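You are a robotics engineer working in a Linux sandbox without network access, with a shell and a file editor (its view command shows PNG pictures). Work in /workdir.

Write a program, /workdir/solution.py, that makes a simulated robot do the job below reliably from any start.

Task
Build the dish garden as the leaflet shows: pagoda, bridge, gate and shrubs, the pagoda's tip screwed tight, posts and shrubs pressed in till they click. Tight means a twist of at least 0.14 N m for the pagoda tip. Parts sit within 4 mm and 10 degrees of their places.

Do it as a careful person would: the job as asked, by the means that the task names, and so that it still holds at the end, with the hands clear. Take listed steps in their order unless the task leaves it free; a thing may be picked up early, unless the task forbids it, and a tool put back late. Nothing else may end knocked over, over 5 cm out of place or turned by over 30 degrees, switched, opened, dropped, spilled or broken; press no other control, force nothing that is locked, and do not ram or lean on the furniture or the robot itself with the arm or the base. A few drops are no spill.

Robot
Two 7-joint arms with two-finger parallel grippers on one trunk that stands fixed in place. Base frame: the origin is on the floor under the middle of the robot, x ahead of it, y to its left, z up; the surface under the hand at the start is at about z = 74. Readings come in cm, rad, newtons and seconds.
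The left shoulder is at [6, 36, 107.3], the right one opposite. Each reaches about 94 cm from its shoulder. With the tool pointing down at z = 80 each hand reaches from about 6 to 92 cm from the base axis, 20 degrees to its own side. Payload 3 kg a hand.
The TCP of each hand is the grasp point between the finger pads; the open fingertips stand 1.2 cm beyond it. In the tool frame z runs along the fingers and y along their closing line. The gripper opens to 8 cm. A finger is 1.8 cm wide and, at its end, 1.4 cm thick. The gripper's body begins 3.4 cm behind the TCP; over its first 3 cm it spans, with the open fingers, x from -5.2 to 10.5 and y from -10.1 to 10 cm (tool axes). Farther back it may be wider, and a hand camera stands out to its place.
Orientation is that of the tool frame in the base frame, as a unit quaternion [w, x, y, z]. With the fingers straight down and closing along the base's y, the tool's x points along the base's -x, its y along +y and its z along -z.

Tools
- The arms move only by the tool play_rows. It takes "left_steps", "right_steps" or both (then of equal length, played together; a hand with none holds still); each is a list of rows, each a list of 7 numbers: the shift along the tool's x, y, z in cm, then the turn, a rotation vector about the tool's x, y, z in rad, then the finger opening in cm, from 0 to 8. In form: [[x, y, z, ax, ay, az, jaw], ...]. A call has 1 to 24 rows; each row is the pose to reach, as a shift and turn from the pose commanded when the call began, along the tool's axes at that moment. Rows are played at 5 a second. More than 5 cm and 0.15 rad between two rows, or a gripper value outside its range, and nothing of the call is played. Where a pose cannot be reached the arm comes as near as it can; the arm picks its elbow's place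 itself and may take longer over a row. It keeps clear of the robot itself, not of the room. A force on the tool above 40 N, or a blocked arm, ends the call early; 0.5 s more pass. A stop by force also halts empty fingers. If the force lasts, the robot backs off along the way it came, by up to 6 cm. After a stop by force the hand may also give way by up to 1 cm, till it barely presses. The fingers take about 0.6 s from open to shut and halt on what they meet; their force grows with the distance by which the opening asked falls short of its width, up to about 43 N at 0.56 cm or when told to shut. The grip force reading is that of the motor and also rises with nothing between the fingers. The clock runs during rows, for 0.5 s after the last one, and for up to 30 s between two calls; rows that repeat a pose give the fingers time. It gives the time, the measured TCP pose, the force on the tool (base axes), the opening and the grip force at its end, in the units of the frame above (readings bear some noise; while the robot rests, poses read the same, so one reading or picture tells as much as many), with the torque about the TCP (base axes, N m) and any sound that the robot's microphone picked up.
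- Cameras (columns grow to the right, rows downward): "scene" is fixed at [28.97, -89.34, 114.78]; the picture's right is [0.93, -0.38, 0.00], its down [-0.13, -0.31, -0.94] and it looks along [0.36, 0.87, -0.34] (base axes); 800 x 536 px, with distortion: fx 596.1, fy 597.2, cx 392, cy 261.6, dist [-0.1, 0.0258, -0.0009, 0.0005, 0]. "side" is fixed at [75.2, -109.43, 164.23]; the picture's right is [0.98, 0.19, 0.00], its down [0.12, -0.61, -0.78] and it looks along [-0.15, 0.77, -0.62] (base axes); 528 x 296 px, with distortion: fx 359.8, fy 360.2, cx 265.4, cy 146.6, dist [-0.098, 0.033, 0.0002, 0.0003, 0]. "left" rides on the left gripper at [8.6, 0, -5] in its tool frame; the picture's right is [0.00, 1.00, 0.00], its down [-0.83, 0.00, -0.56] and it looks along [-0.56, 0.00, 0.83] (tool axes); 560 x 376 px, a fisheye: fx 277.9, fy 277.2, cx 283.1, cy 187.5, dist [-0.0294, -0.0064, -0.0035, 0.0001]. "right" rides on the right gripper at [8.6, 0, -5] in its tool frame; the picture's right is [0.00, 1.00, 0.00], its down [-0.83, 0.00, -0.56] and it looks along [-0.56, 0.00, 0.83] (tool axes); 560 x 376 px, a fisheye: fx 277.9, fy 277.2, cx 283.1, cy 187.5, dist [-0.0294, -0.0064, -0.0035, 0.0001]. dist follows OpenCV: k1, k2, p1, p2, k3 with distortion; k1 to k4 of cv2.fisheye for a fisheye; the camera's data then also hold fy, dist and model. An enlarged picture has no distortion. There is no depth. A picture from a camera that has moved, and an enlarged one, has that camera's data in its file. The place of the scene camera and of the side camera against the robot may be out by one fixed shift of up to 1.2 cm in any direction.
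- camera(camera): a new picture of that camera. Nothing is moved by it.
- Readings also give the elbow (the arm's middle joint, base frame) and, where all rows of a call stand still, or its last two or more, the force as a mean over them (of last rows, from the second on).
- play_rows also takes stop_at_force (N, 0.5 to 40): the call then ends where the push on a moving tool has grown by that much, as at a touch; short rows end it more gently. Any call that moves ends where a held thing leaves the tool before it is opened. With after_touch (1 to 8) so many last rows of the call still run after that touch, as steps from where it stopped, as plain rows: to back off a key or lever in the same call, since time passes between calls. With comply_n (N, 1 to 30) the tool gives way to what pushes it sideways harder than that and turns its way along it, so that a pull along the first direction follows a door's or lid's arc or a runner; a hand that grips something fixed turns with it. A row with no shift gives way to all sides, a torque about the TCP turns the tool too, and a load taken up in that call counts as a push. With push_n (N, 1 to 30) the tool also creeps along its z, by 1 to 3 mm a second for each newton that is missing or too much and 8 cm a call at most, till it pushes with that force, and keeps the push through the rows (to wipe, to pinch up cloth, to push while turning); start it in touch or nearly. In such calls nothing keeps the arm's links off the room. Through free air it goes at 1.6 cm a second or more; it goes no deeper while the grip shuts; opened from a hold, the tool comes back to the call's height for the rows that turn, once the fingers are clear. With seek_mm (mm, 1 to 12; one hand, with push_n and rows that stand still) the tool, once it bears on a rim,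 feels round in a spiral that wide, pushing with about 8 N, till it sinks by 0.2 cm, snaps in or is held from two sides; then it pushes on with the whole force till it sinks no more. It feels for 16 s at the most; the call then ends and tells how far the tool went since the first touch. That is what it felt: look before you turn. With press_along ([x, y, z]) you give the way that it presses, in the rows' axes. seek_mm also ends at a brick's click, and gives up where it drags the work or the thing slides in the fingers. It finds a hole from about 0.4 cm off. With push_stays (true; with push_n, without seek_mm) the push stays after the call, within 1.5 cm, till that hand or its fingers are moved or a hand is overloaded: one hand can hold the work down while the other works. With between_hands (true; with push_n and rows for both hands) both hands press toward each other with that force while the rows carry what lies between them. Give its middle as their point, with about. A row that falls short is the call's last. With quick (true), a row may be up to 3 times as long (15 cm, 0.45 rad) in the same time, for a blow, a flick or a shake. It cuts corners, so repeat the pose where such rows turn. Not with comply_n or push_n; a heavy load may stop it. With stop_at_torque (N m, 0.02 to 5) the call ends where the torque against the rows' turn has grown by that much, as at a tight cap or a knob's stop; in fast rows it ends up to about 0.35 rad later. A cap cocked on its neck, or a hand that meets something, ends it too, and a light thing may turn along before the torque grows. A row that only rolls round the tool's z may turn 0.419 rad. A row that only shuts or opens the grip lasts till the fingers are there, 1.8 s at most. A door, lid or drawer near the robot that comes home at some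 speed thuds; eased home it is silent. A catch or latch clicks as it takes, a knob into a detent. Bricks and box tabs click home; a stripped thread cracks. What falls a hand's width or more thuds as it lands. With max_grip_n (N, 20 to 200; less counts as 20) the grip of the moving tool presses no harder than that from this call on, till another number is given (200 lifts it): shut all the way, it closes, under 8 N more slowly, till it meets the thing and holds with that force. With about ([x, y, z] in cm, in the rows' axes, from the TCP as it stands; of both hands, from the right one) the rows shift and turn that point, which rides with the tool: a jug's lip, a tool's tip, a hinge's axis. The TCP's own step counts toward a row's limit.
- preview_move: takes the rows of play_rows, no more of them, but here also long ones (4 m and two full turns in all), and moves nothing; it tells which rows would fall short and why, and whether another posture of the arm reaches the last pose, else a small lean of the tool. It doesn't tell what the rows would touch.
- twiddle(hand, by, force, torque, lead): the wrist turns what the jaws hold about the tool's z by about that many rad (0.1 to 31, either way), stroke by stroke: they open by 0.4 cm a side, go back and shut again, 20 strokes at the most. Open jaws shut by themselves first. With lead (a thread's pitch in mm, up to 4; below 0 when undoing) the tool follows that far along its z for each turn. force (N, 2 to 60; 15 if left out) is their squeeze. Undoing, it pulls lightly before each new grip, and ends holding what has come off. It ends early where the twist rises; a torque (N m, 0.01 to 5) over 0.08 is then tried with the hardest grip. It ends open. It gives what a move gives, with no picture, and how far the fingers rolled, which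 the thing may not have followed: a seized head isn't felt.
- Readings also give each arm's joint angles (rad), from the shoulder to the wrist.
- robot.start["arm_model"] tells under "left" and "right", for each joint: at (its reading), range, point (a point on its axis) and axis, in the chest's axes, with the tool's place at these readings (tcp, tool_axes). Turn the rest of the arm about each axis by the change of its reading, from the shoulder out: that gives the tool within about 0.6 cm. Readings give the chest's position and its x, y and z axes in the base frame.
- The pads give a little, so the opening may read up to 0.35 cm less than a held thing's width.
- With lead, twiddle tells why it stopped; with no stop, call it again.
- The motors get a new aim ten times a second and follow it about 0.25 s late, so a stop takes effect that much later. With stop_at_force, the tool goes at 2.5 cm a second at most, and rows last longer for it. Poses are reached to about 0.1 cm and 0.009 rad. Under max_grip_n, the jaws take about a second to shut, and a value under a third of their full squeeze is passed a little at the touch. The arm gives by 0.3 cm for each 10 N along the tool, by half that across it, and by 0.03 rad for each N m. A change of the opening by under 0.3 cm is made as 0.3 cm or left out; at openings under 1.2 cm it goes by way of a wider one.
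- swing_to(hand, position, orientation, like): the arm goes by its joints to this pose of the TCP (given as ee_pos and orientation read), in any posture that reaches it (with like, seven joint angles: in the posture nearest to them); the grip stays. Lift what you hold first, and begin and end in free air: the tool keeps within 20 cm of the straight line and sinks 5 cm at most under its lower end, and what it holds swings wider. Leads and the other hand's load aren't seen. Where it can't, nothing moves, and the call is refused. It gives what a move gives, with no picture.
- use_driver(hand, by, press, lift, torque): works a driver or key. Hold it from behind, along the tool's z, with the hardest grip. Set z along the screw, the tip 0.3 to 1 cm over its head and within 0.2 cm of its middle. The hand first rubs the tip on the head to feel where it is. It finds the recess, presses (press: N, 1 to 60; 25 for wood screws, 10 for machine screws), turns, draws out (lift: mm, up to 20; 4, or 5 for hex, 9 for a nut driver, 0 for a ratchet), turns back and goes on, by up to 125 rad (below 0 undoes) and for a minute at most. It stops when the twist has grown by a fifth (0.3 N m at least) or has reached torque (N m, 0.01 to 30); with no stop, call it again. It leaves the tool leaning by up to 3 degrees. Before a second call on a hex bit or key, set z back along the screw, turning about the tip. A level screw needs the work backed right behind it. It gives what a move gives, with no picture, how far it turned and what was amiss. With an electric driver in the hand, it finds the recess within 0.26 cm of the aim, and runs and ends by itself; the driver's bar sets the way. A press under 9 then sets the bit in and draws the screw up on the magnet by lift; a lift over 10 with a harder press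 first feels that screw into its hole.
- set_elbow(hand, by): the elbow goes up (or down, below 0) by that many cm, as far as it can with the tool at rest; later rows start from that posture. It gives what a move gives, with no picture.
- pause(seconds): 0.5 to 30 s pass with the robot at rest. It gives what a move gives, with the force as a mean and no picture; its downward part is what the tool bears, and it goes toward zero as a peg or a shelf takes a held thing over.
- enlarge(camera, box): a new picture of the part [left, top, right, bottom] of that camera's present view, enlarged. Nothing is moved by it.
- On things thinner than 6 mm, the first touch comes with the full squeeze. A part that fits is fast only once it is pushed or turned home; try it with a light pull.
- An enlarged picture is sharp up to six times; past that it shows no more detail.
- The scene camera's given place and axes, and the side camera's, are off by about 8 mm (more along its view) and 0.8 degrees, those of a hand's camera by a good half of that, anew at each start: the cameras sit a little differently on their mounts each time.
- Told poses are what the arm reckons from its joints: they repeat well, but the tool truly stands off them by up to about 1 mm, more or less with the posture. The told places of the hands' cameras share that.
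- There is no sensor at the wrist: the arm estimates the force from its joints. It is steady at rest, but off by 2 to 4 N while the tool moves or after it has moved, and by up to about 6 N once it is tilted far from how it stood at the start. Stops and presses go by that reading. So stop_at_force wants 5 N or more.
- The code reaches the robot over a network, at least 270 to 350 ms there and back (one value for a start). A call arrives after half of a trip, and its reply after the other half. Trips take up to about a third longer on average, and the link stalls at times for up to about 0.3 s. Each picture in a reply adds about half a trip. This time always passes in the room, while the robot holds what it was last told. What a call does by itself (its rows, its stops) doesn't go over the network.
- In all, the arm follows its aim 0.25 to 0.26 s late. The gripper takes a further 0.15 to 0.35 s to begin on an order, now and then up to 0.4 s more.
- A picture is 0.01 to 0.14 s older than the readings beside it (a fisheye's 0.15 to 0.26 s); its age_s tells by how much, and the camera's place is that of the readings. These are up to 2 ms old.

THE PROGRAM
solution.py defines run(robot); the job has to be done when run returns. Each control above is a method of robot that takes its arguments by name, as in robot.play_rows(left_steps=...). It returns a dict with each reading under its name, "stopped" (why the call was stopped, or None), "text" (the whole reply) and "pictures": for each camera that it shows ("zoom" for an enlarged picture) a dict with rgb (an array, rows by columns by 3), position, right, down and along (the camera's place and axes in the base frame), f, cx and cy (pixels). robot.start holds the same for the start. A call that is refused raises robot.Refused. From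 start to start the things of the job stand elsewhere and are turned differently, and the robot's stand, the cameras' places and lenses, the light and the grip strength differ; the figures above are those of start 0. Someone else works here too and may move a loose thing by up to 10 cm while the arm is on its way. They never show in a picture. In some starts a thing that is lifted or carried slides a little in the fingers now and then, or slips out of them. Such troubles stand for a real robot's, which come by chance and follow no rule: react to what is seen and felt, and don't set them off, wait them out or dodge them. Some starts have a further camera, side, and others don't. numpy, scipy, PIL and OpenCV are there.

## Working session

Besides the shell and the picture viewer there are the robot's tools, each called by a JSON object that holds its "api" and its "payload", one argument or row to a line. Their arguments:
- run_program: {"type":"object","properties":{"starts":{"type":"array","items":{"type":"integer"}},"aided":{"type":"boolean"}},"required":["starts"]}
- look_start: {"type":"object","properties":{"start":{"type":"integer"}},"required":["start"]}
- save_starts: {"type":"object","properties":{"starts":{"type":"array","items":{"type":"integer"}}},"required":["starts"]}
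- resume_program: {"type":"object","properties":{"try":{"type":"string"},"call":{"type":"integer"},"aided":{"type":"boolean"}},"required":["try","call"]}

Start 0 reads:
t: 0.0
left_ee_pos: [63.21, 22.45, 103.83]
left_orientation: [-0.001, -0.001, 1.0, 0.0]
left_force: [0.0, 0.0, 0.0]
left_wrist_torque: [0.0, 0.0, 0.0]
left_gripper_width: 8.0
left_grasp_force: 0.1
left_joint angles: [0.162, 0.15, 0.073, 1.963, -0.012, 1.03, 0.243]
left_elbow: [18.6, 33.31, 137.3]
right_ee_pos: [56.06, -31.26, 101.34]
right_orientation: [0.0, -0.001, 1.0, 0.0]
right_force: [0.0, 0.0, 0.0]
right_wrist_torque: [0.0, 0.0, 0.0]
right_gripper_width: 8.0
right_grasp_force: 0.1
right_joint angles: [0.061, -0.065, 0.031, 2.302, 0.002, 0.902, 0.091]
right_elbow: [12.22, -35.29, 139.4]
chest position: [-0.0, 0.01, 107.3]
chest axes: [[1.0, 0.0004, 0.0], [-0.0004, 1.0, 0.0], [0.0, 0.0, 1.0]]
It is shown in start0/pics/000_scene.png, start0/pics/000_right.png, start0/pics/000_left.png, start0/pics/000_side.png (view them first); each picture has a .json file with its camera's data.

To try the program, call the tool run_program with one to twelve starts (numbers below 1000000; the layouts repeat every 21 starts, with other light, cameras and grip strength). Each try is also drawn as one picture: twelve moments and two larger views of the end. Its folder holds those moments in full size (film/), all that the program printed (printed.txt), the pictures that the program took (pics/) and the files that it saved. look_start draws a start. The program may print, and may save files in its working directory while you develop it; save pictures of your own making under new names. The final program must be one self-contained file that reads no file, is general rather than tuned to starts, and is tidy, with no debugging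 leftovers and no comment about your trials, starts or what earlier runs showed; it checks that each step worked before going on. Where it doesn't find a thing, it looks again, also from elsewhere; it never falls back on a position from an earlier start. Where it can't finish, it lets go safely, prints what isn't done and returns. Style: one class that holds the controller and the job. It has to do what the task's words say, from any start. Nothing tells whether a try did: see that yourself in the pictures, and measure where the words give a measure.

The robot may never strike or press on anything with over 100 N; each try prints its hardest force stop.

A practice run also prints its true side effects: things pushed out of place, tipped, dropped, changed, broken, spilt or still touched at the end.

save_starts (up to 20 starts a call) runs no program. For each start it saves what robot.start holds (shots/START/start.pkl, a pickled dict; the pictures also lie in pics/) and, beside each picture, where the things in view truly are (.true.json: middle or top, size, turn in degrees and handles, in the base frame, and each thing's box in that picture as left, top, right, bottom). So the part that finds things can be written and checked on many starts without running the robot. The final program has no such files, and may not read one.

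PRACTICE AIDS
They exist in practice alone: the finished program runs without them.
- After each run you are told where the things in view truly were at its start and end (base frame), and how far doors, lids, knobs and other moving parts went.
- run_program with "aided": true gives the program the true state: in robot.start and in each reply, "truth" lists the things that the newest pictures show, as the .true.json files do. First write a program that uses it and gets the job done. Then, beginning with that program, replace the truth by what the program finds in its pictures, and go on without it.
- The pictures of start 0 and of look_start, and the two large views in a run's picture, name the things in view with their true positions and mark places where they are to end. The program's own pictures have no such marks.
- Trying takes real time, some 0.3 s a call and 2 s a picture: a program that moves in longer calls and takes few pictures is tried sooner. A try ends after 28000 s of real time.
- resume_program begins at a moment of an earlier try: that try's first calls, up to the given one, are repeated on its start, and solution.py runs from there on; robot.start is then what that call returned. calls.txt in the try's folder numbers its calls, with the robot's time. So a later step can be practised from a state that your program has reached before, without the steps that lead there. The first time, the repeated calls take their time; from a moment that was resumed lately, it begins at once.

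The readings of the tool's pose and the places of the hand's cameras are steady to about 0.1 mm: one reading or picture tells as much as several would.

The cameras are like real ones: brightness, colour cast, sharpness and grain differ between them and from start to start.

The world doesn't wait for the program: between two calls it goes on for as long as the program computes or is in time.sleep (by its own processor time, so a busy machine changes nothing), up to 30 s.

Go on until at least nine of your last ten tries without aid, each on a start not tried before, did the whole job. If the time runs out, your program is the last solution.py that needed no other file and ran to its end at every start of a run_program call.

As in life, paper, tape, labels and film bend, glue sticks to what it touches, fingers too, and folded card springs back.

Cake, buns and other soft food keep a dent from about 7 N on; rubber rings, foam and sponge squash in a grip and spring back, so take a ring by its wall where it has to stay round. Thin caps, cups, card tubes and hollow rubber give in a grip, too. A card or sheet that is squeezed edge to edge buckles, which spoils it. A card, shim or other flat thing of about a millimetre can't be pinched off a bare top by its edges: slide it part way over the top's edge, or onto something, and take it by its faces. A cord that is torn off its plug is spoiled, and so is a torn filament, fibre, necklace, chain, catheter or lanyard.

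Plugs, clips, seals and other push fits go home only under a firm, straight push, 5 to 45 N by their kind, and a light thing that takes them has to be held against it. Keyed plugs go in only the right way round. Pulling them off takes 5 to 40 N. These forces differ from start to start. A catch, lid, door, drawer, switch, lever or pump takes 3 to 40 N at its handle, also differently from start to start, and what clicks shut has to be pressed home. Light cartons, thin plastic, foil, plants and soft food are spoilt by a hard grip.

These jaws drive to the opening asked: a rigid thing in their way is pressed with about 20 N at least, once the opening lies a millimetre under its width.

```bash
cd /workdir; ls -laR . | head -50; cat start0/pics/*.json; nproc; free -g; python3 -c "import cv2, scipy, numpy; print(cv2.__version__, scipy.__version__, numpy.__version__)"
```

```text
.:
total 16
drwxr-xr-x  4 agent agent 4096 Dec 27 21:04 .
drwxr-xr-x 22 root  root  4096 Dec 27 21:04 ..
drwxr-xr-x  2 agent agent 4096 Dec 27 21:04 pics
drwxr-xr-x  3 agent agent 4096 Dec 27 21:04 start0

./pics:
total 8
drwxr-xr-x 2 agent agent 4096 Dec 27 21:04 .
drwxr-xr-x 4 agent agent 4096 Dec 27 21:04 ..

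./start0:
total 12
drwxr-xr-x 3 agent agent 4096 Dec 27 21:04 .
drwxr-xr-x 4 agent agent 4096 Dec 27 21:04 ..
drwxr-xr-x 2 agent agent 4096 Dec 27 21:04 pics

./start0/pics:
total 1428
drwxr-xr-x 2 agent agent   4096 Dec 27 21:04 .
drwxr-xr-x 3 agent agent   4096 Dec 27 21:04 ..
-rw-r--r-- 1 agent agent    273 Jan  1  1970 000_left.json
-rw-r--r-- 1 agent agent 278011 Jan  1  1970 000_left.png
-rw-r--r-- 1 agent agent    274 Jan  1  1970 000_right.json
-rw-r--r-- 1 agent agent 301086 Jan  1  1970 000_right.png
-rw-r--r-- 1 agent agent    273 Jan  1  1970 000_scene.json
-rw-r--r-- 1 agent agent 583307 Jan  1  1970 000_scene.png
-rw-r--r-- 1 agent agent    271 Jan  1  1970 000_side.json
-rw-r--r-- 1 agent agent 268232 Jan  1  1970 000_side.png
{"position": [54.57, 22.35, 108.81], "right": [-0.0006, 1.0, -0.0012], "down": [0.8283, 0.0011, 0.5603], "along": [0.5603, -0.0007, -0.8283], "f": 277.9, "cx": 283.1, "cy": 187.5, "fy": 277.2, "dist": [-0.0294, -0.0064, -0.0035, 0.0001], "model": "fisheye", "age_s": 0.236}{"position": [47.44, -31.29, 106.46], "right": [-0.0008, 1.0, -0.0014], "down": [0.8275, 0.0014, 0.5615], "along": [0.5615, -0.0007, -0.8276], "f": 277.9, "cx": 283.1, "cy": 187.5, "fy": 277.2, "dist": [-0.0294, -0.0064, -0.0035, 0.0001], "model": "fisheye", "age_s": 0.248}{"position": [28.97, -89.34, 114.78], "right": [0.9257, -0.3783, 0.0], "down": [-0.1268, -0.3102, -0.9422], "along": [0.3565, 0.8721, -0.3352], "f": 596.1, "cx": 392.0, "cy": 261.6, "fy": 597.2, "dist": [-0.1, 0.0258, -0.0009, 0.0005, 0], "model": "radial", "age_s": 0.087}{"position": [75.2, -109.43, 164.23], "right": [0.9816, 0.1909, 0.0], "down": [0.1188, -0.6105, -0.7831], "along": [-0.1495, 0.7686, -0.622], "f": 359.8, "cx": 265.4, "cy": 146.6, "fy": 360.2, "dist": [-0.098, 0.033, 0.0002, 0.0003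, 0], "model": "radial", "age_s": 0.057}2
               total        used        free      shared  buff/cache   available
Mem:               3           0           3           0           0           3
Swap:              0           0           0
4.12.0 1.16.1 2.3.5
```

View /workdir/start0/pics/000_scene.png

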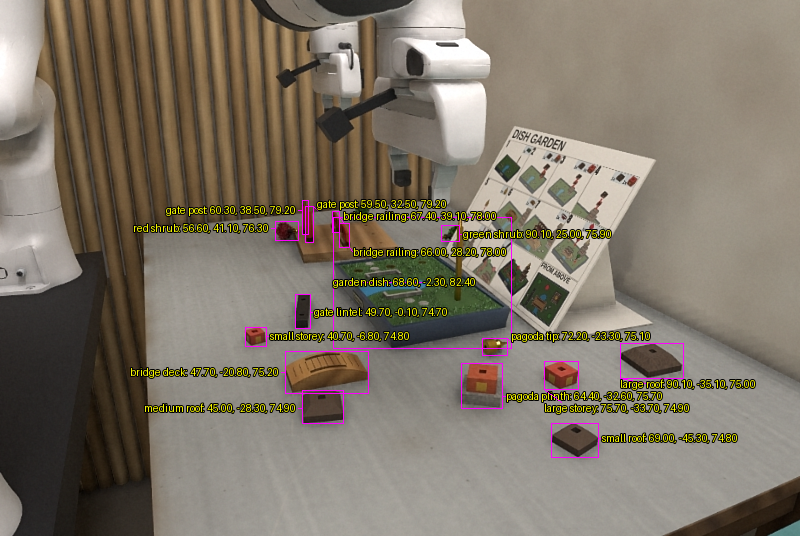

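View /workdir/start0/pics/000_right.png

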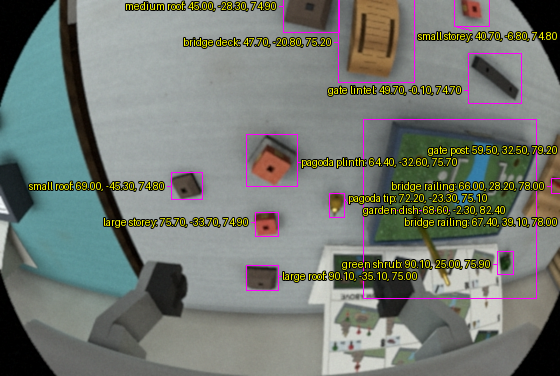

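View /workdir/start0/pics/000_left.png

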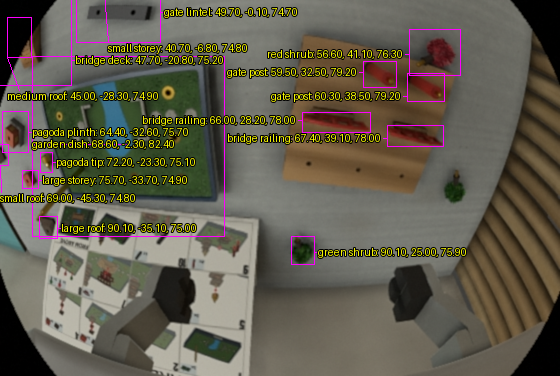

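View /workdir/start0/pics/000_side.png

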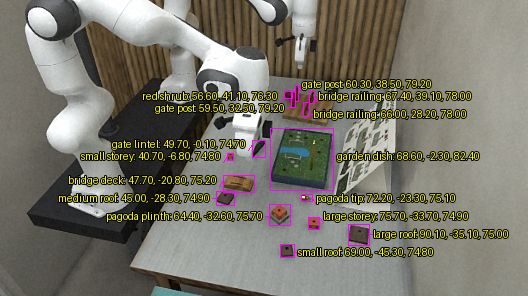

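{"api": "save_starts", "payload": {
  "starts": [0,1,2,3,4,5,6,7,8,9,10,11,12,13,14,15,16,17,18,19]
}}

```text
shots/0: start.pkl, pics/000_scene.true.json, pics/000_right.true.json, pics/000_left.true.json, pics/000_side.true.json
shots/1: start.pkl, pics/000_scene.true.json, pics/000_right.true.json, pics/000_left.true.json, pics/000_side.true.json
shots/2: start.pkl, pics/000_scene.true.json, pics/000_right.true.json, pics/000_left.true.json, pics/000_side.true.json
shots/3: start.pkl, pics/000_scene.true.json, pics/000_right.true.json, pics/000_left.true.json, pics/000_side.true.json
shots/4: start.pkl, pics/000_scene.true.json, pics/000_right.true.json, pics/000_left.true.json, pics/000_side.true.json
shots/5: start.pkl, pics/000_scene.true.json, pics/000_right.true.json, pics/000_left.true.json, pics/000_side.true.json
shots/6: start.pkl, pics/000_scene.true.json, pics/000_right.true.json, pics/000_left.true.json, pics/000_side.true.json
shots/7: start.pkl, pics/000_scene.true.json, pics/000_right.true.json, pics/000_left.true.json, pics/000_side.true.json
shots/8: start.pkl, pics/000_scene.true.json, pics/000_right.true.json, pics/000_left.true.json, pics/000_side.true.json
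shots/9: start.pkl, pics/000_scene.true.json, pics/000_right.true.json, pics/000_left.true.json, pics/000_side.true.json
shots/10: start.pkl, pics/000_scene.true.json, pics/000_right.true.json, pics/000_left.true.json, pics/000_side.true.json
shots/11: start.pkl, pics/000_scene.true.json, pics/000_right.true.json, pics/000_left.true.json, pics/000_side.true.json
shots/12: start.pkl, pics/000_scene.true.json, pics/000_right.true.json, pics/000_left.true.json, pics/000_side.true.json
shots/13: start.pkl, pics/000_scene.true.json, pics/000_right.true.json, pics/000_left.true.json, pics/000_side.true.json
shots/14: start.pkl, pics/000_scene.true.json, pics/000_right.true.json, pics/000_left.true.json, pics/000_side.true.json
shots/15: start.pkl, pics/000_scene.true.json, pics/000_right.true.json, pics/000_left.true.json, pics/000_side.true.json
shots/16: start.pkl, pics/000_scene.true.json, pics/000_right.true.json, pics/000_left.true.json, pics/000_side.true.json
shots/17: start.pkl, pics/000_scene.true.json, pics/000_right.true.json, pics/000_left.true.json, pics/000_side.true.json
shots/18: start.pkl, pics/000_scene.true.json, pics/000_right.true.json, pics/000_left.true.json, pics/000_side.true.json
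shots/19: start.pkl, pics/000_scene.true.json, pics/000_right.true.json, pics/000_left.true.json, pics/000_side.true.json
```

```bash
cd /workdir; ls shots/0 shots/0/pics; cat shots/0/pics/000_scene.true.json; echo; cat shots/0/pics/000_left.true.json; python3 -c "
import pickle
d=pickle.load(open('shots/0/start.pkl','rb'))
for k,v in d.items():
    if k=='pictures':
        for c,p in v.items(): print(c,{a:(b.shape if hasattr(b,'shape') else b) for a,b in p.items()})
    else: print(k,repr(v))
"
```

```text
shots/0:
pics
start.pkl

shots/0/pics:
000_left.json
000_left.png
000_left.true.json
000_right.json
000_right.png
000_right.true.json
000_scene.json
000_scene.png
000_scene.true.json
000_side.json
000_side.png
000_side.true.json
{"time_s": 0.0, "things": [{"name": "garden dish", "centre": [68.6, -2.3, 82.4], "size": [30.0, 20.0, 16.9], "yaw": -91.0, "tilt": 0, "foot_top_z": [74.0, 90.9], "box": [333, 217, 511, 348]}, {"name": "pagoda plinth", "centre": [64.4, -32.6, 75.7], "size": [4.8, 4.8, 3.4], "yaw": 146.0, "tilt": 0, "foot_top_z": [74.0, 77.4], "box": [461, 363, 502, 408]}, {"name": "large roof", "centre": [90.1, -35.1, 75.0], "size": [5.8, 5.8, 2.1], "yaw": 176.0, "tilt": 0, "foot_top_z": [74.0, 76.1], "box": [620, 343, 683, 378]}, {"name": "large storey", "centre": [75.7, -33.7, 74.9], "size": [3.1, 3.1, 1.8], "yaw": -83.0, "tilt": 0, "foot_top_z": [74.0, 75.8], "box": [544, 361, 578, 389]}, {"name": "medium roof", "centre": [45.0, -28.3, 74.9], "size": [4.7, 4.7, 1.9], "yaw": -12.0, "tilt": 0, "foot_top_z": [74.0, 75.9], "box": [302, 390, 343, 423]}, {"name": "small storey", "centre": [40.7, -6.8, 74.8], "size": [2.3, 2.3, 1.6], "yaw": -167.0, "tilt": 0, "foot_top_z": [74.0, 75.6], "box": [245, 327, 266, 346]}, {"name": "small roof", "centre": [69.0, -45.3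, 74.8], "size": [3.6, 3.6, 1.7], "yaw": -165.0, "tilt": 0, "foot_top_z": [74.0, 75.7], "box": [551, 423, 598, 457]}, {"name": "bridge railing", "centre": [67.4, 39.1, 78.0], "size": [7.8, 0.5, 4.0], "yaw": -97.0, "tilt": 0, "foot_top_z": [76.0, 80.0], "box": [332, 211, 339, 232]}, {"name": "bridge railing", "centre": [66.0, 28.2, 78.0], "size": [7.8, 0.5, 4.0], "yaw": -97.0, "tilt": 0, "foot_top_z": [76.0, 80.0], "box": [339, 223, 349, 247]}, {"name": "bridge deck", "centre": [47.7, -20.8, 75.2], "size": [10.0, 5.0, 2.4], "yaw": 177.0, "tilt": 0, "foot_top_z": [74.0, 76.4], "box": [285, 351, 368, 393]}, {"name": "gate lintel", "centre": [49.7, -0.1, 74.7], "size": [2.0, 10.4, 1.4], "yaw": 164.0, "tilt": 0, "foot_top_z": [74.0, 75.4], "box": [295, 294, 310, 328]}, {"name": "pagoda tip", "centre": [72.2, -23.3, 75.1], "size": [2.2, 2.2, 3.6], "yaw": 1.0, "tilt": 90, "foot_top_z": [74.0, 76.2], "box": [482, 338, 507, 355]}, {"name": "gate post", "centre": [60.3, 38.5, 79.2], "size": [1.5, 1.5, 8.9], "yaw": 83.0, "tilt": 0, "foot_top_z": [74.8, 83.7], "box": [302, 200, 308, 234]}, {"name": "gate post", "centre": [59.5, 32.5, 79.2], "size": [1.5, 1.5, 8.9], "yaw": 83.0, "tilt": 0, "foot_top_z": [74.8, 83.7], "box": [305, 206, 313, 242]}, {"name": "green shrub", "centre": [90.1, 25.0, 75.9], "size": [4.0, 3.8, 6.2], "yaw": 106.0, "tilt": 90, "foot_top_z": [74.0, 77.8], "box": [441, 225, 459, 241]}, {"name": "red shrub", "centre": [56.6, 41.1, 76.3], "size": [4.0, 3.8, 6.2], "yaw": -148.0, "tilt": 98, "foot_top_z": [73.8, 78.8], "box": [275, 221, 298, 240]}]}
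{"time_s": 0.0, "things": [{"name": "garden dish", "centre": [68.6, -2.3, 82.4], "size": [30.0, 20.0, 16.9], "yaw": -91.0, "tilt": 0, "foot_top_z": [74.0, 90.9], "box": [32, 56, 224, 236]}, {"name": "pagoda plinth", "centre": [64.4, -32.6, 75.7], "size": [4.8, 4.8, 3.4], "yaw": 146.0, "tilt": 0, "foot_top_z": [74.0, 77.4], "box": [2, 111, 28, 152]}, {"name": "large roof", "centre": [90.1, -35.1, 75.0], "size": [5.8, 5.8, 2.1], "yaw": 176.0, "tilt": 0, "foot_top_z": [74.0, 76.1], "box": [39, 216, 57, 238]}, {"name": "large storey", "centre": [75.7, -33.7, 74.9], "size": [3.1, 3.1, 1.8], "yaw": -83.0, "tilt": 0, "foot_top_z": [74.0, 75.8], "box": [22, 170, 38, 188]}, {"name": "medium roof", "centre": [45.0, -28.3, 74.9], "size": [4.7, 4.7, 1.9], "yaw": -12.0, "tilt": 0, "foot_top_z": [74.0, 75.9], "box": [7, 17, 31, 57]}, {"name": "small storey", "centre": [40.7, -6.8, 74.8], "size": [2.3, 2.3, 1.6], "yaw": -167.0, "tilt": 0, "foot_top_z": [74.0, 75.6], "box": [62, -46, 104, -7]}, {"name": "small roof", "centre": [69.0, -45.3, 74.8], "size": [3.6, 3.6, 1.7], "yaw": -165.0, "tilt": 0, "foot_top_z": [74.0, 75.7], "box": [-6, 144, 8, 165]}, {"name": "bridge railing", "centre": [67.4, 39.1, 78.0], "size": [7.8, 0.5, 4.0], "yaw": -97.0, "tilt": 0, "foot_top_z": [76.0, 80.0], "box": [387, 125, 443, 146]}, {"name": "bridge railing", "centre": [66.0, 28.2, 78.0], "size": [7.8, 0.5, 4.0], "yaw": -97.0, "tilt": 0, "foot_top_z": [76.0, 80.0], "box": [302, 112, 370, 132]}, {"name": "bridge deck", "centre": [47.7, -20.8, 75.2], "size": [10.0, 5.0, 2.4], "yaw": 177.0, "tilt": 0, "foot_top_z": [74.0, 76.4], "box": [-1, -12, 71, 85]}, {"name": "gate lintel", "centre": [49.7, -0.1, 74.7], "size": [2.0, 10.4, 1.4], "yaw": 164.0, "tilt": 0, "foot_top_z": [74.0, 75.4], "box": [76, -17, 160, 42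]}, {"name": "pagoda tip", "centre": [72.2, -23.3, 75.1], "size": [2.2, 2.2, 3.6], "yaw": 1.0, "tilt": 90, "foot_top_z": [74.0, 76.2], "box": [40, 152, 52, 172]}, {"name": "gate post", "centre": [60.3, 38.5, 79.2], "size": [1.5, 1.5, 8.9], "yaw": 83.0, "tilt": 0, "foot_top_z": [74.8, 83.7], "box": [407, 73, 444, 101]}, {"name": "gate post", "centre": [59.5, 32.5, 79.2], "size": [1.5, 1.5, 8.9], "yaw": 83.0, "tilt": 0, "foot_top_z": [74.8, 83.7], "box": [363, 61, 396, 87]}, {"name": "green shrub", "centre": [90.1, 25.0, 75.9], "size": [4.0, 3.8, 6.2], "yaw": 106.0, "tilt": 90, "foot_top_z": [74.0, 77.8], "box": [291, 236, 314, 264]}, {"name": "red shrub", "centre": [56.6, 41.1, 76.3], "size": [4.0, 3.8, 6.2], "yaw": -148.0, "tilt": 98, "foot_top_z": [73.8, 78.8], "box": [409, 29, 460, 75]}]}stopped None
text 't: 0.0\nleft_ee_pos: [63.21, 22.45, 103.83]\nleft_orientation: [-0.001, -0.001, 1.0, 0.0]\nleft_force: [0.0, 0.0, 0.0]\nleft_wrist_torque: [0.0, 0.0, 0.0]\nleft_gripper_width: 8.0\nleft_grasp_force: 0.1\nleft_joint angles: [0.162, 0.15, 0.073, 1.963, -0.012, 1.03, 0.243]\nleft_elbow: [18.6, 33.31, 137.3]\nright_ee_pos: [56.06, -31.26, 101.34]\nright_orientation: [0.0, -0.001, 1.0, 0.0]\nright_force: [0.0, 0.0, 0.0]\nright_wrist_torque: [0.0, 0.0, 0.0]\nright_gripper_width: 8.0\nright_grasp_force: 0.1\nright_joint angles: [0.061, -0.065, 0.031, 2.302, 0.002, 0.902, 0.091]\nright_elbow: [12.22, -35.29, 139.4]\nchest position: [-0.0, 0.01, 107.3]\nchest axes: [[1.0, 0.0004, 0.0], [-0.0004, 1.0, 0.0], [0.0, 0.0, 1.0]]'
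t 0.0
left_ee_pos [63.21, 22.45, 103.83]
left_orientation [-0.001, -0.001, 1.0, 0.0]
left_force [0.0, 0.0, 0.0]
left_wrist_torque [0.0, 0.0, 0.0]
left_gripper_width 8.0
left_grasp_force 0.1
left_joint angles [0.162, 0.15, 0.073, 1.963, -0.012, 1.03, 0.243]
left_elbow [18.6, 33.31, 137.3]
right_ee_pos [56.06, -31.26, 101.34]
right_orientation [0.0, -0.001, 1.0, 0.0]
right_force [0.0, 0.0, 0.0]
right_wrist_torque [0.0, 0.0, 0.0]
right_gripper_width 8.0
right_grasp_force 0.1
right_joint angles [0.061, -0.065, 0.031, 2.302, 0.002, 0.902, 0.091]
right_elbow [12.22, -35.29, 139.4]
chest position [-0.0, 0.01, 107.3]
chest axes [[1.0, 0.0004, 0.0], [-0.0004, 1.0, 0.0], [0.0, 0.0, 1.0]]
scene {'position': (3,), 'right': (3,), 'down': (3,), 'along': (3,), 'f': 596.1, 'cx': 392.0, 'cy': 261.6, 'fy': 597.2, 'dist': (5,), 'model': 'radial', 'age_s': 0.087, 'rgb': (536, 800, 3)}
right {'position': (3,), 'right': (3,), 'down': (3,), 'along': (3,), 'f': 277.9, 'cx': 283.1, 'cy': 187.5, 'fy': 277.2, 'dist': (4,), 'model': 'fisheye', 'age_s': 0.248, 'rgb': (376, 560, 3)}
left {'position': (3,), 'right': (3,), 'down': (3,), 'along': (3,), 'f': 277.9, 'cx': 283.1, 'cy': 187.5, 'fy': 277.2, 'dist': (4,), 'model': 'fisheye', 'age_s': 0.236, 'rgb': (376, 560, 3)}
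side {'position': (3,), 'right': (3,), 'down': (3,), 'along': (3,), 'f': 359.8, 'cx': 265.4, 'cy': 146.6, 'fy': 360.2, 'dist': (5,), 'model': 'radial', 'age_s': 0.057, 'rgb': (296, 528, 3)}
arm_model {'left': {'at': [0.16266, 0.15062, 0.07348, 1.96315, -0.01274, 1.02957, 0.2426], 'range': [[-2.86234, 2.86234], [-1.72788, 1.72788], [-2.86234, 2.86234], [0.10472, 3.03687], [-2.86234, 2.86234], [-0.57596, 3.12414], [-3.64774, 2.07694]], 'point': [[6.0, 36.0, 0.0], [6.0, 36.0, 0.0], [10.68, 35.23, 31.24], [18.61, 33.32, 30.01], [54.7, 24.52, 17.25], [54.7, 24.52, 17.25], [63.23, 22.42, 6.53]], 'axis': [[0.0, 0.0, -1.0], [0.1619, 0.9868, 0.0], [-0.1481, 0.0243, -0.9887], [0.2331, 0.9724, -0.011], [-0.8315, 0.2052, 0.5163], [0.2395, 0.9709, -0.0002], [0.0013, -0.0002, 1.0]], 'slides': [False, False, False, False, False, False, False], 'tcp': [63.21, 22.42, -3.47], 'tool_axes': [[-1.0, -0.0007, 0.0013], [-0.0007, 1.0, 0.0002], [-0.0013, 0.0002, -1.0]]}, 'right': {'at': [0.06161, -0.06405, 0.03229, 2.30296, 0.00244, 0.90268, 0.09128], 'range': [[-2.86234, 2.86234], [-1.72788, 1.72788], [-2.86234, 2.86234], [0.10472, 3.03687], [-2.86234, 2.86234], [-0.57596, 3.12414], [-3.64774, 2.07694]], 'point': [[6.0, -36.0, 0.0], [6.0, -36.0, 0.0], [3.98, -36.12, 31.54], [12.18, -35.35, 32.06], [47.28, -32.09, 14.75], [47.28, -32.09, 14.75], [56.04, -31.28, 4.05]], 'axis': [[0.0, 0.0, 1.0], [-0.0615, 0.9981, 0.0], [-0.0639, -0.0039, 0.998], [-0.0936, 0.9956, -0.0021], [0.7817, 0.0722, -0.6195], [-0.092, 0.9958, -0.0001], [0.0, -0.0001, -1.0]], 'slides': [False, False, False, False, False, False, False], 'tcp': [56.04, -31.28, -5.95], 'tool_axes': [[-1.0, -0.0009, 0.0], [-0.0009, 1.0, -0.0001], [0.0, -0.0001, -1.0]]}}
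```

{"api": "save_starts", "payload": {
  "starts": [20,21,22,23,24,25,26,27,28,29,30,31,32,33,34,35,36,37,38,39]
}}

```text
shots/20: start.pkl, pics/000_scene.true.json, pics/000_right.true.json, pics/000_left.true.json, pics/000_side.true.json
shots/21: start.pkl, pics/000_scene.true.json, pics/000_right.true.json, pics/000_left.true.json, pics/000_side.true.json
shots/22: start.pkl, pics/000_scene.true.json, pics/000_right.true.json, pics/000_left.true.json, pics/000_side.true.json
shots/23: start.pkl, pics/000_scene.true.json, pics/000_right.true.json, pics/000_left.true.json, pics/000_side.true.json
shots/24: start.pkl, pics/000_scene.true.json, pics/000_right.true.json, pics/000_left.true.json, pics/000_side.true.json
shots/25: start.pkl, pics/000_scene.true.json, pics/000_right.true.json, pics/000_left.true.json, pics/000_side.true.json
shots/26: start.pkl, pics/000_scene.true.json, pics/000_right.true.json, pics/000_left.true.json, pics/000_side.true.json
shots/27: start.pkl, pics/000_scene.true.json, pics/000_right.true.json, pics/000_left.true.json, pics/000_side.true.json
shots/28: start.pkl, pics/000_scene.true.json, pics/000_right.true.json, pics/000_left.true.json, pics/000_side.true.json
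shots/29: start.pkl, pics/000_scene.true.json, pics/000_right.true.json, pics/000_left.true.json, pics/000_side.true.json
shots/30: start.pkl, pics/000_scene.true.json, pics/000_right.true.json, pics/000_left.true.json, pics/000_side.true.json
shots/31: start.pkl, pics/000_scene.true.json, pics/000_right.true.json, pics/000_left.true.json, pics/000_side.true.json
shots/32: start.pkl, pics/000_scene.true.json, pics/000_right.true.json, pics/000_left.true.json, pics/000_side.true.json
shots/33: start.pkl, pics/000_scene.true.json, pics/000_right.true.json, pics/000_left.true.json, pics/000_side.true.json
shots/34: start.pkl, pics/000_scene.true.json, pics/000_right.true.json, pics/000_left.true.json, pics/000_side.true.json
shots/35: start.pkl, pics/000_scene.true.json, pics/000_right.true.json, pics/000_left.true.json, pics/000_side.true.json
shots/36: start.pkl, pics/000_scene.true.json, pics/000_right.true.json, pics/000_left.true.json, pics/000_side.true.json
shots/37: start.pkl, pics/000_scene.true.json, pics/000_right.true.json, pics/000_left.true.json, pics/000_side.true.json
shots/38: start.pkl, pics/000_scene.true.json, pics/000_right.true.json, pics/000_left.true.json, pics/000_side.true.json
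shots/39: start.pkl, pics/000_scene.true.json, pics/000_right.true.json, pics/000_left.true.json, pics/000_side.true.json
```

```bash
cd /workdir; mkdir -p v; cat > mont.py <<'E'
import sys,cv2,numpy as np
def mont(files,out,cols,scale=1.0,labels=None):
    ims=[cv2.imread(f) if isinstance(f,str) else f for f in files]
    ims=[cv2.resize(i,None,fx=scale,fy=scale,interpolation=cv2.INTER_AREA if scale<1 else cv2.INTER_CUBIC) if scale!=1 else i for i in ims]
    h=max(i.shape[0] for i in ims);w=max(i.shape[1] for i in ims)
    rows=(len(ims)+cols-1)//cols
    M=np.zeros((rows*h,cols*w,3),np.uint8)
    for k,i in enumerate(ims):
        M[k//cols*h:k//cols*h+i.shape[0],k%cols*w:k%cols*w+i.shape[1]]=i
        if labels is not None: cv2.putText(M,str(labels[k]),(k%cols*w+4,k//cols*h+16),0,0.5,(0,255,255),1)
    cv2.imwrite(out,M)
if __name__=='__main__':
    import os
    mont(sys.argv[4:],sys.argv[1],int(sys.argv[2]),float(sys.argv[3]),[os.path.basename(f) for f in sys.argv[4:]])
E
python3 -c "
from mont import *
mont([f'shots/{i}/pics/000_scene.png' for i in range(0,12)],'v/a.png',3,0.8,range(12))
mont([f'shots/{i}/pics/000_scene.png' for i in range(12,24)],'v/b.png',3,0.8,range(12,24))
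"
python3 - <<'E'
import json,glob,pickle
for s in range(0,23):
    T={}
    for f in glob.glob(f'/workdir/shots/{s}/pics/*.true.json'):
        for t in json.load(open(f))['things']:
            T[(t['name'],tuple(t['centre']))]=t
    d=pickle.load(open(f'/workdir/shots/{s}/start.pkl','rb'))
    print('---',s,list(d['pictures']),d['left_ee_pos'],d['right_ee_pos'],d['chest position'])
    if s<4:
      for k,t in sorted(T.items()): print('  ',t['name'],t['centre'],t['size'],t['yaw'],t['tilt'],t['foot_top_z'])
E
```

```text
--- 0 ['scene', 'right', 'left', 'side'] [63.21, 22.45, 103.83] [56.06, -31.26, 101.34] [-0.0, 0.01, 107.3]
   bridge deck [47.7, -20.8, 75.2] [10.0, 5.0, 2.4] 177.0 0 [74.0, 76.4]
   bridge railing [66.0, 28.2, 78.0] [7.8, 0.5, 4.0] -97.0 0 [76.0, 80.0]
   bridge railing [67.4, 39.1, 78.0] [7.8, 0.5, 4.0] -97.0 0 [76.0, 80.0]
   garden dish [68.6, -2.3, 82.4] [30.0, 20.0, 16.9] -91.0 0 [74.0, 90.9]
   gate lintel [49.7, -0.1, 74.7] [2.0, 10.4, 1.4] 164.0 0 [74.0, 75.4]
   gate post [59.5, 32.5, 79.2] [1.5, 1.5, 8.9] 83.0 0 [74.8, 83.7]
   gate post [60.3, 38.5, 79.2] [1.5, 1.5, 8.9] 83.0 0 [74.8, 83.7]
   green shrub [90.1, 25.0, 75.9] [4.0, 3.8, 6.2] 106.0 90 [74.0, 77.8]
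   large roof [90.1, -35.1, 75.0] [5.8, 5.8, 2.1] 176.0 0 [74.0, 76.1]
   large storey [75.7, -33.7, 74.9] [3.1, 3.1, 1.8] -83.0 0 [74.0, 75.8]
   medium roof [45.0, -28.3, 74.9] [4.7, 4.7, 1.9] -12.0 0 [74.0, 75.9]
   pagoda plinth [64.4, -32.6, 75.7] [4.8, 4.8, 3.4] 146.0 0 [74.0, 77.4]
   pagoda tip [72.2, -23.3, 75.1] [2.2, 2.2, 3.6] 1.0 90 [74.0, 76.2]
   red shrub [56.6, 41.1, 76.3] [4.0, 3.8, 6.2] -148.0 98 [73.8, 78.8]
   small roof [69.0, -45.3, 74.8] [3.6, 3.6, 1.7] -165.0 0 [74.0, 75.7]
   small storey [40.7, -6.8, 74.8] [2.3, 2.3, 1.6] -167.0 0 [74.0, 75.6]
--- 1 ['scene', 'right', 'left', 'side'] [47.83, 8.08, 101.3] [48.57, -33.18, 109.15] [0.01, 0.01, 107.31]
   bridge deck [47.0, -22.8, 75.2] [10.0, 5.0, 2.4] -139.0 0 [74.0, 76.4]
   bridge railing [74.5, 22.0, 78.0] [7.8, 0.5, 4.0] -90.0 0 [76.0, 80.0]
   bridge railing [74.5, 33.0, 78.0] [7.8, 0.5, 4.0] -90.0 0 [76.0, 80.0]
   garden dish [69.0, -2.8, 82.4] [30.0, 20.0, 16.9] -89.0 0 [74.0, 90.9]
   gate lintel [49.0, 4.8, 74.7] [2.0, 10.4, 1.4] -50.0 0 [74.0, 75.4]
   gate post [67.5, 25.5, 79.2] [1.5, 1.5, 8.9] 90.0 0 [74.8, 83.7]
   gate post [67.5, 31.5, 79.2] [1.5, 1.5, 8.9] 90.0 0 [74.8, 83.7]
   green shrub [86.3, 45.5, 75.9] [4.0, 3.8, 6.2] -161.0 90 [74.0, 77.8]
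   large roof [68.3, -28.0, 75.0] [5.8, 5.8, 2.1] 139.0 0 [74.0, 76.1]
   large storey [77.9, -43.6, 74.9] [3.1, 3.1, 1.8] 61.0 0 [74.0, 75.8]
   medium roof [60.0, -53.1, 74.9] [4.7, 4.7, 1.9] -151.0 0 [74.0, 75.9]
   pagoda plinth [78.0, -35.0, 75.7] [4.8, 4.8, 3.4] -6.0 0 [74.0, 77.4]
   pagoda tip [44.2, -4.3, 75.1] [2.2, 2.2, 3.6] 42.0 90 [74.0, 76.2]
   red shrub [54.3, 20.5, 75.9] [4.0, 3.8, 6.2] -49.0 90 [74.0, 77.8]
   small roof [82.7, -54.6, 74.8] [3.6, 3.6, 1.7] 101.0 0 [74.0, 75.7]
   small storey [65.4, -41.1, 74.8] [2.3, 2.3, 1.6] 113.0 0 [74.0, 75.6]
--- 2 ['scene', 'right', 'left', 'side'] [53.81, 35.88, 104.52] [61.77, -15.05, 104.73] [0.02, 0.0, 107.29]
   bridge deck [56.5, 32.8, 75.2] [10.0, 5.0, 2.4] 74.0 0 [74.0, 76.4]
   bridge railing [74.5, 27.0, 78.0] [7.8, 0.5, 4.0] -90.0 0 [76.0, 80.0]
   bridge railing [74.5, 38.0, 78.0] [7.8, 0.5, 4.0] -90.0 0 [76.0, 80.0]
   garden dish [71.0, 2.0, 82.4] [30.0, 20.0, 16.9] -90.0 0 [74.0, 90.9]
   gate lintel [51.5, 15.2, 74.7] [2.0, 10.4, 1.4] -8.0 0 [74.0, 75.4]
   gate post [67.5, 30.5, 79.2] [1.5, 1.5, 8.9] 90.0 0 [74.8, 83.7]
   gate post [67.5, 36.5, 79.2] [1.5, 1.5, 8.9] 90.0 0 [74.8, 83.7]
   green shrub [66.6, 50.2, 75.9] [4.0, 3.8, 6.2] -24.0 90 [74.0, 77.8]
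   large roof [40.0, -13.3, 75.0] [5.8, 5.8, 2.1] -158.0 0 [74.0, 76.1]
   large storey [56.2, -19.8, 74.9] [3.1, 3.1, 1.8] -44.0 0 [74.0, 75.8]
   medium roof [51.1, -5.9, 74.9] [4.7, 4.7, 1.9] -145.0 0 [74.0, 75.9]
   pagoda plinth [76.1, -21.5, 75.7] [4.8, 4.8, 3.4] -169.0 0 [74.0, 77.4]
   pagoda tip [65.7, -16.4, 75.1] [2.2, 2.2, 3.6] -164.0 90 [74.0, 76.2]
   red shrub [89.5, 28.6, 75.9] [4.0, 3.8, 6.2] 172.0 90 [74.0, 77.8]
   small roof [87.6, -31.2, 74.8] [3.6, 3.6, 1.7] -106.0 0 [74.0, 75.7]
   small storey [69.8, -30.4, 74.8] [2.3, 2.3, 1.6] 38.0 0 [74.0, 75.6]
--- 3 ['scene', 'right', 'left', 'side'] [49.14, 19.76, 103.62] [54.3, -24.41, 102.38] [0.0, -0.0, 107.31]
   bridge deck [53.9, -31.0, 75.2] [10.0, 5.0, 2.4] 88.0 0 [74.0, 76.4]
   bridge railing [76.4, 41.1, 78.0] [7.8, 0.5, 4.0] -68.0 0 [76.0, 80.0]
   bridge railing [80.4, 30.9, 78.0] [7.8, 0.5, 4.0] -68.0 0 [76.0, 80.0]
   garden dish [60.0, 1.0, 82.4] [30.0, 20.0, 16.9] 178.0 0 [74.0, 90.9]
   gate lintel [51.4, 24.6, 74.7] [2.0, 10.4, 1.4] -126.0 0 [74.0, 75.4]
   gate post [70.4, 37.2, 79.2] [1.5, 1.5, 8.9] 112.0 0 [74.8, 83.7]
   gate post [72.6, 31.6, 79.2] [1.5, 1.5, 8.9] 112.0 0 [74.8, 83.7]
   green shrub [53.1, 37.4, 75.9] [4.0, 3.8, 6.2] -67.0 90 [74.0, 77.8]
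   large roof [82.7, -40.3, 75.0] [5.8, 5.8, 2.1] -90.0 0 [74.0, 76.1]
   large storey [64.4, -14.4, 74.9] [3.1, 3.1, 1.8] 123.0 0 [74.0, 75.8]
   medium roof [73.6, -25.5, 74.9] [4.7, 4.7, 1.9] -20.0 0 [74.0, 75.9]
   pagoda plinth [91.5, -28.4, 75.7] [4.8, 4.8, 3.4] -115.0 0 [74.0, 77.4]
   pagoda tip [73.7, -13.7, 75.1] [2.2, 2.2, 3.6] -178.0 90 [74.0, 76.2]
   red shrub [71.8, 24.3, 76.3] [4.0, 3.8, 6.2] -81.0 101 [73.9, 78.8]
   small roof [52.0, -19.4, 74.8] [3.6, 3.6, 1.7] -61.0 0 [74.0, 75.7]
   small storey [65.7, -26.9, 74.8] [2.3, 2.3, 1.6] -104.0 0 [74.0, 75.6]
--- 4 ['scene', 'right', 'left', 'side'] [61.2, 22.09, 99.98] [54.6, -22.87, 105.25] [0.01, 0.01, 107.3]
--- 5 ['scene', 'right', 'left', 'side'] [65.02, 12.52, 104.0] [49.56, -26.49, 98.82] [-0.01, 0.01, 107.3]
--- 6 ['scene', 'right', 'left', 'side'] [52.68, 19.65, 108.26] [49.91, -24.84, 104.65] [-0.0, -0.01, 107.3]
--- 7 ['scene', 'right', 'left', 'side'] [51.22, 28.12, 107.47] [59.61, -22.5, 98.69] [0.0, 0.0, 107.29]
--- 8 ['scene', 'right', 'left', 'side'] [53.97, 37.59, 101.88] [63.62, -10.71, 104.78] [0.0, -0.0, 107.3]
--- 9 ['scene', 'right', 'left', 'side'] [54.66, 25.57, 103.76] [57.34, -22.39, 102.27] [0.01, 0.02, 107.31]
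--- 10 ['scene', 'right', 'left', 'side'] [53.11, 13.52, 107.92] [60.59, -31.27, 104.72] [-0.01, -0.01, 107.3]
--- 11 ['scene', 'right', 'left', 'side'] [51.43, 21.89, 106.61] [47.74, -25.52, 100.78] [-0.0, 0.02, 107.29]
--- 12 ['scene', 'right', 'left', 'side'] [57.14, 20.15, 104.29] [51.57, -19.48, 107.15] [0.0, 0.01, 107.31]
--- 13 ['scene', 'right', 'left', 'side'] [56.57, 22.58, 104.81] [58.13, -26.05, 98.81] [0.02, 0.0, 107.31]
--- 14 ['scene', 'right', 'left', 'side'] [65.56, 13.57, 106.99] [44.62, -32.67, 103.24] [-0.01, 0.0, 107.3]
--- 15 ['scene', 'right', 'left', 'side'] [52.56, 23.79, 102.8] [53.62, -19.62, 106.87] [-0.0, -0.01, 107.3]
--- 16 ['scene', 'right', 'left', 'side'] [45.27, 34.66, 104.41] [61.46, -17.38, 102.03] [-0.02, 0.0, 107.31]
--- 17 ['scene', 'right', 'left', 'side'] [66.37, 17.0, 105.39] [44.13, -26.68, 101.01] [-0.0, 0.0, 107.31]
--- 18 ['scene', 'right', 'left', 'side'] [49.8, 24.29, 108.16] [49.09, -15.24, 103.19] [-0.0, -0.01, 107.31]
--- 19 ['scene', 'right', 'left', 'side'] [60.04, 26.04, 101.28] [51.84, -26.79, 99.76] [-0.02, -0.0, 107.3]
--- 20 ['scene', 'right', 'left', 'side'] [56.79, 28.95, 107.35] [65.82, -17.58, 107.93] [0.01, 0.01, 107.3]
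--- 21 ['scene', 'right', 'left', 'side'] [59.95, 27.73, 100.55] [56.2, -26.32, 106.09] [0.0, -0.01, 107.29]
--- 22 ['scene', 'right', 'left', 'side'] [50.5, 16.83, 104.92] [47.33, -35.41, 102.4] [0.02, -0.01, 107.29]
```

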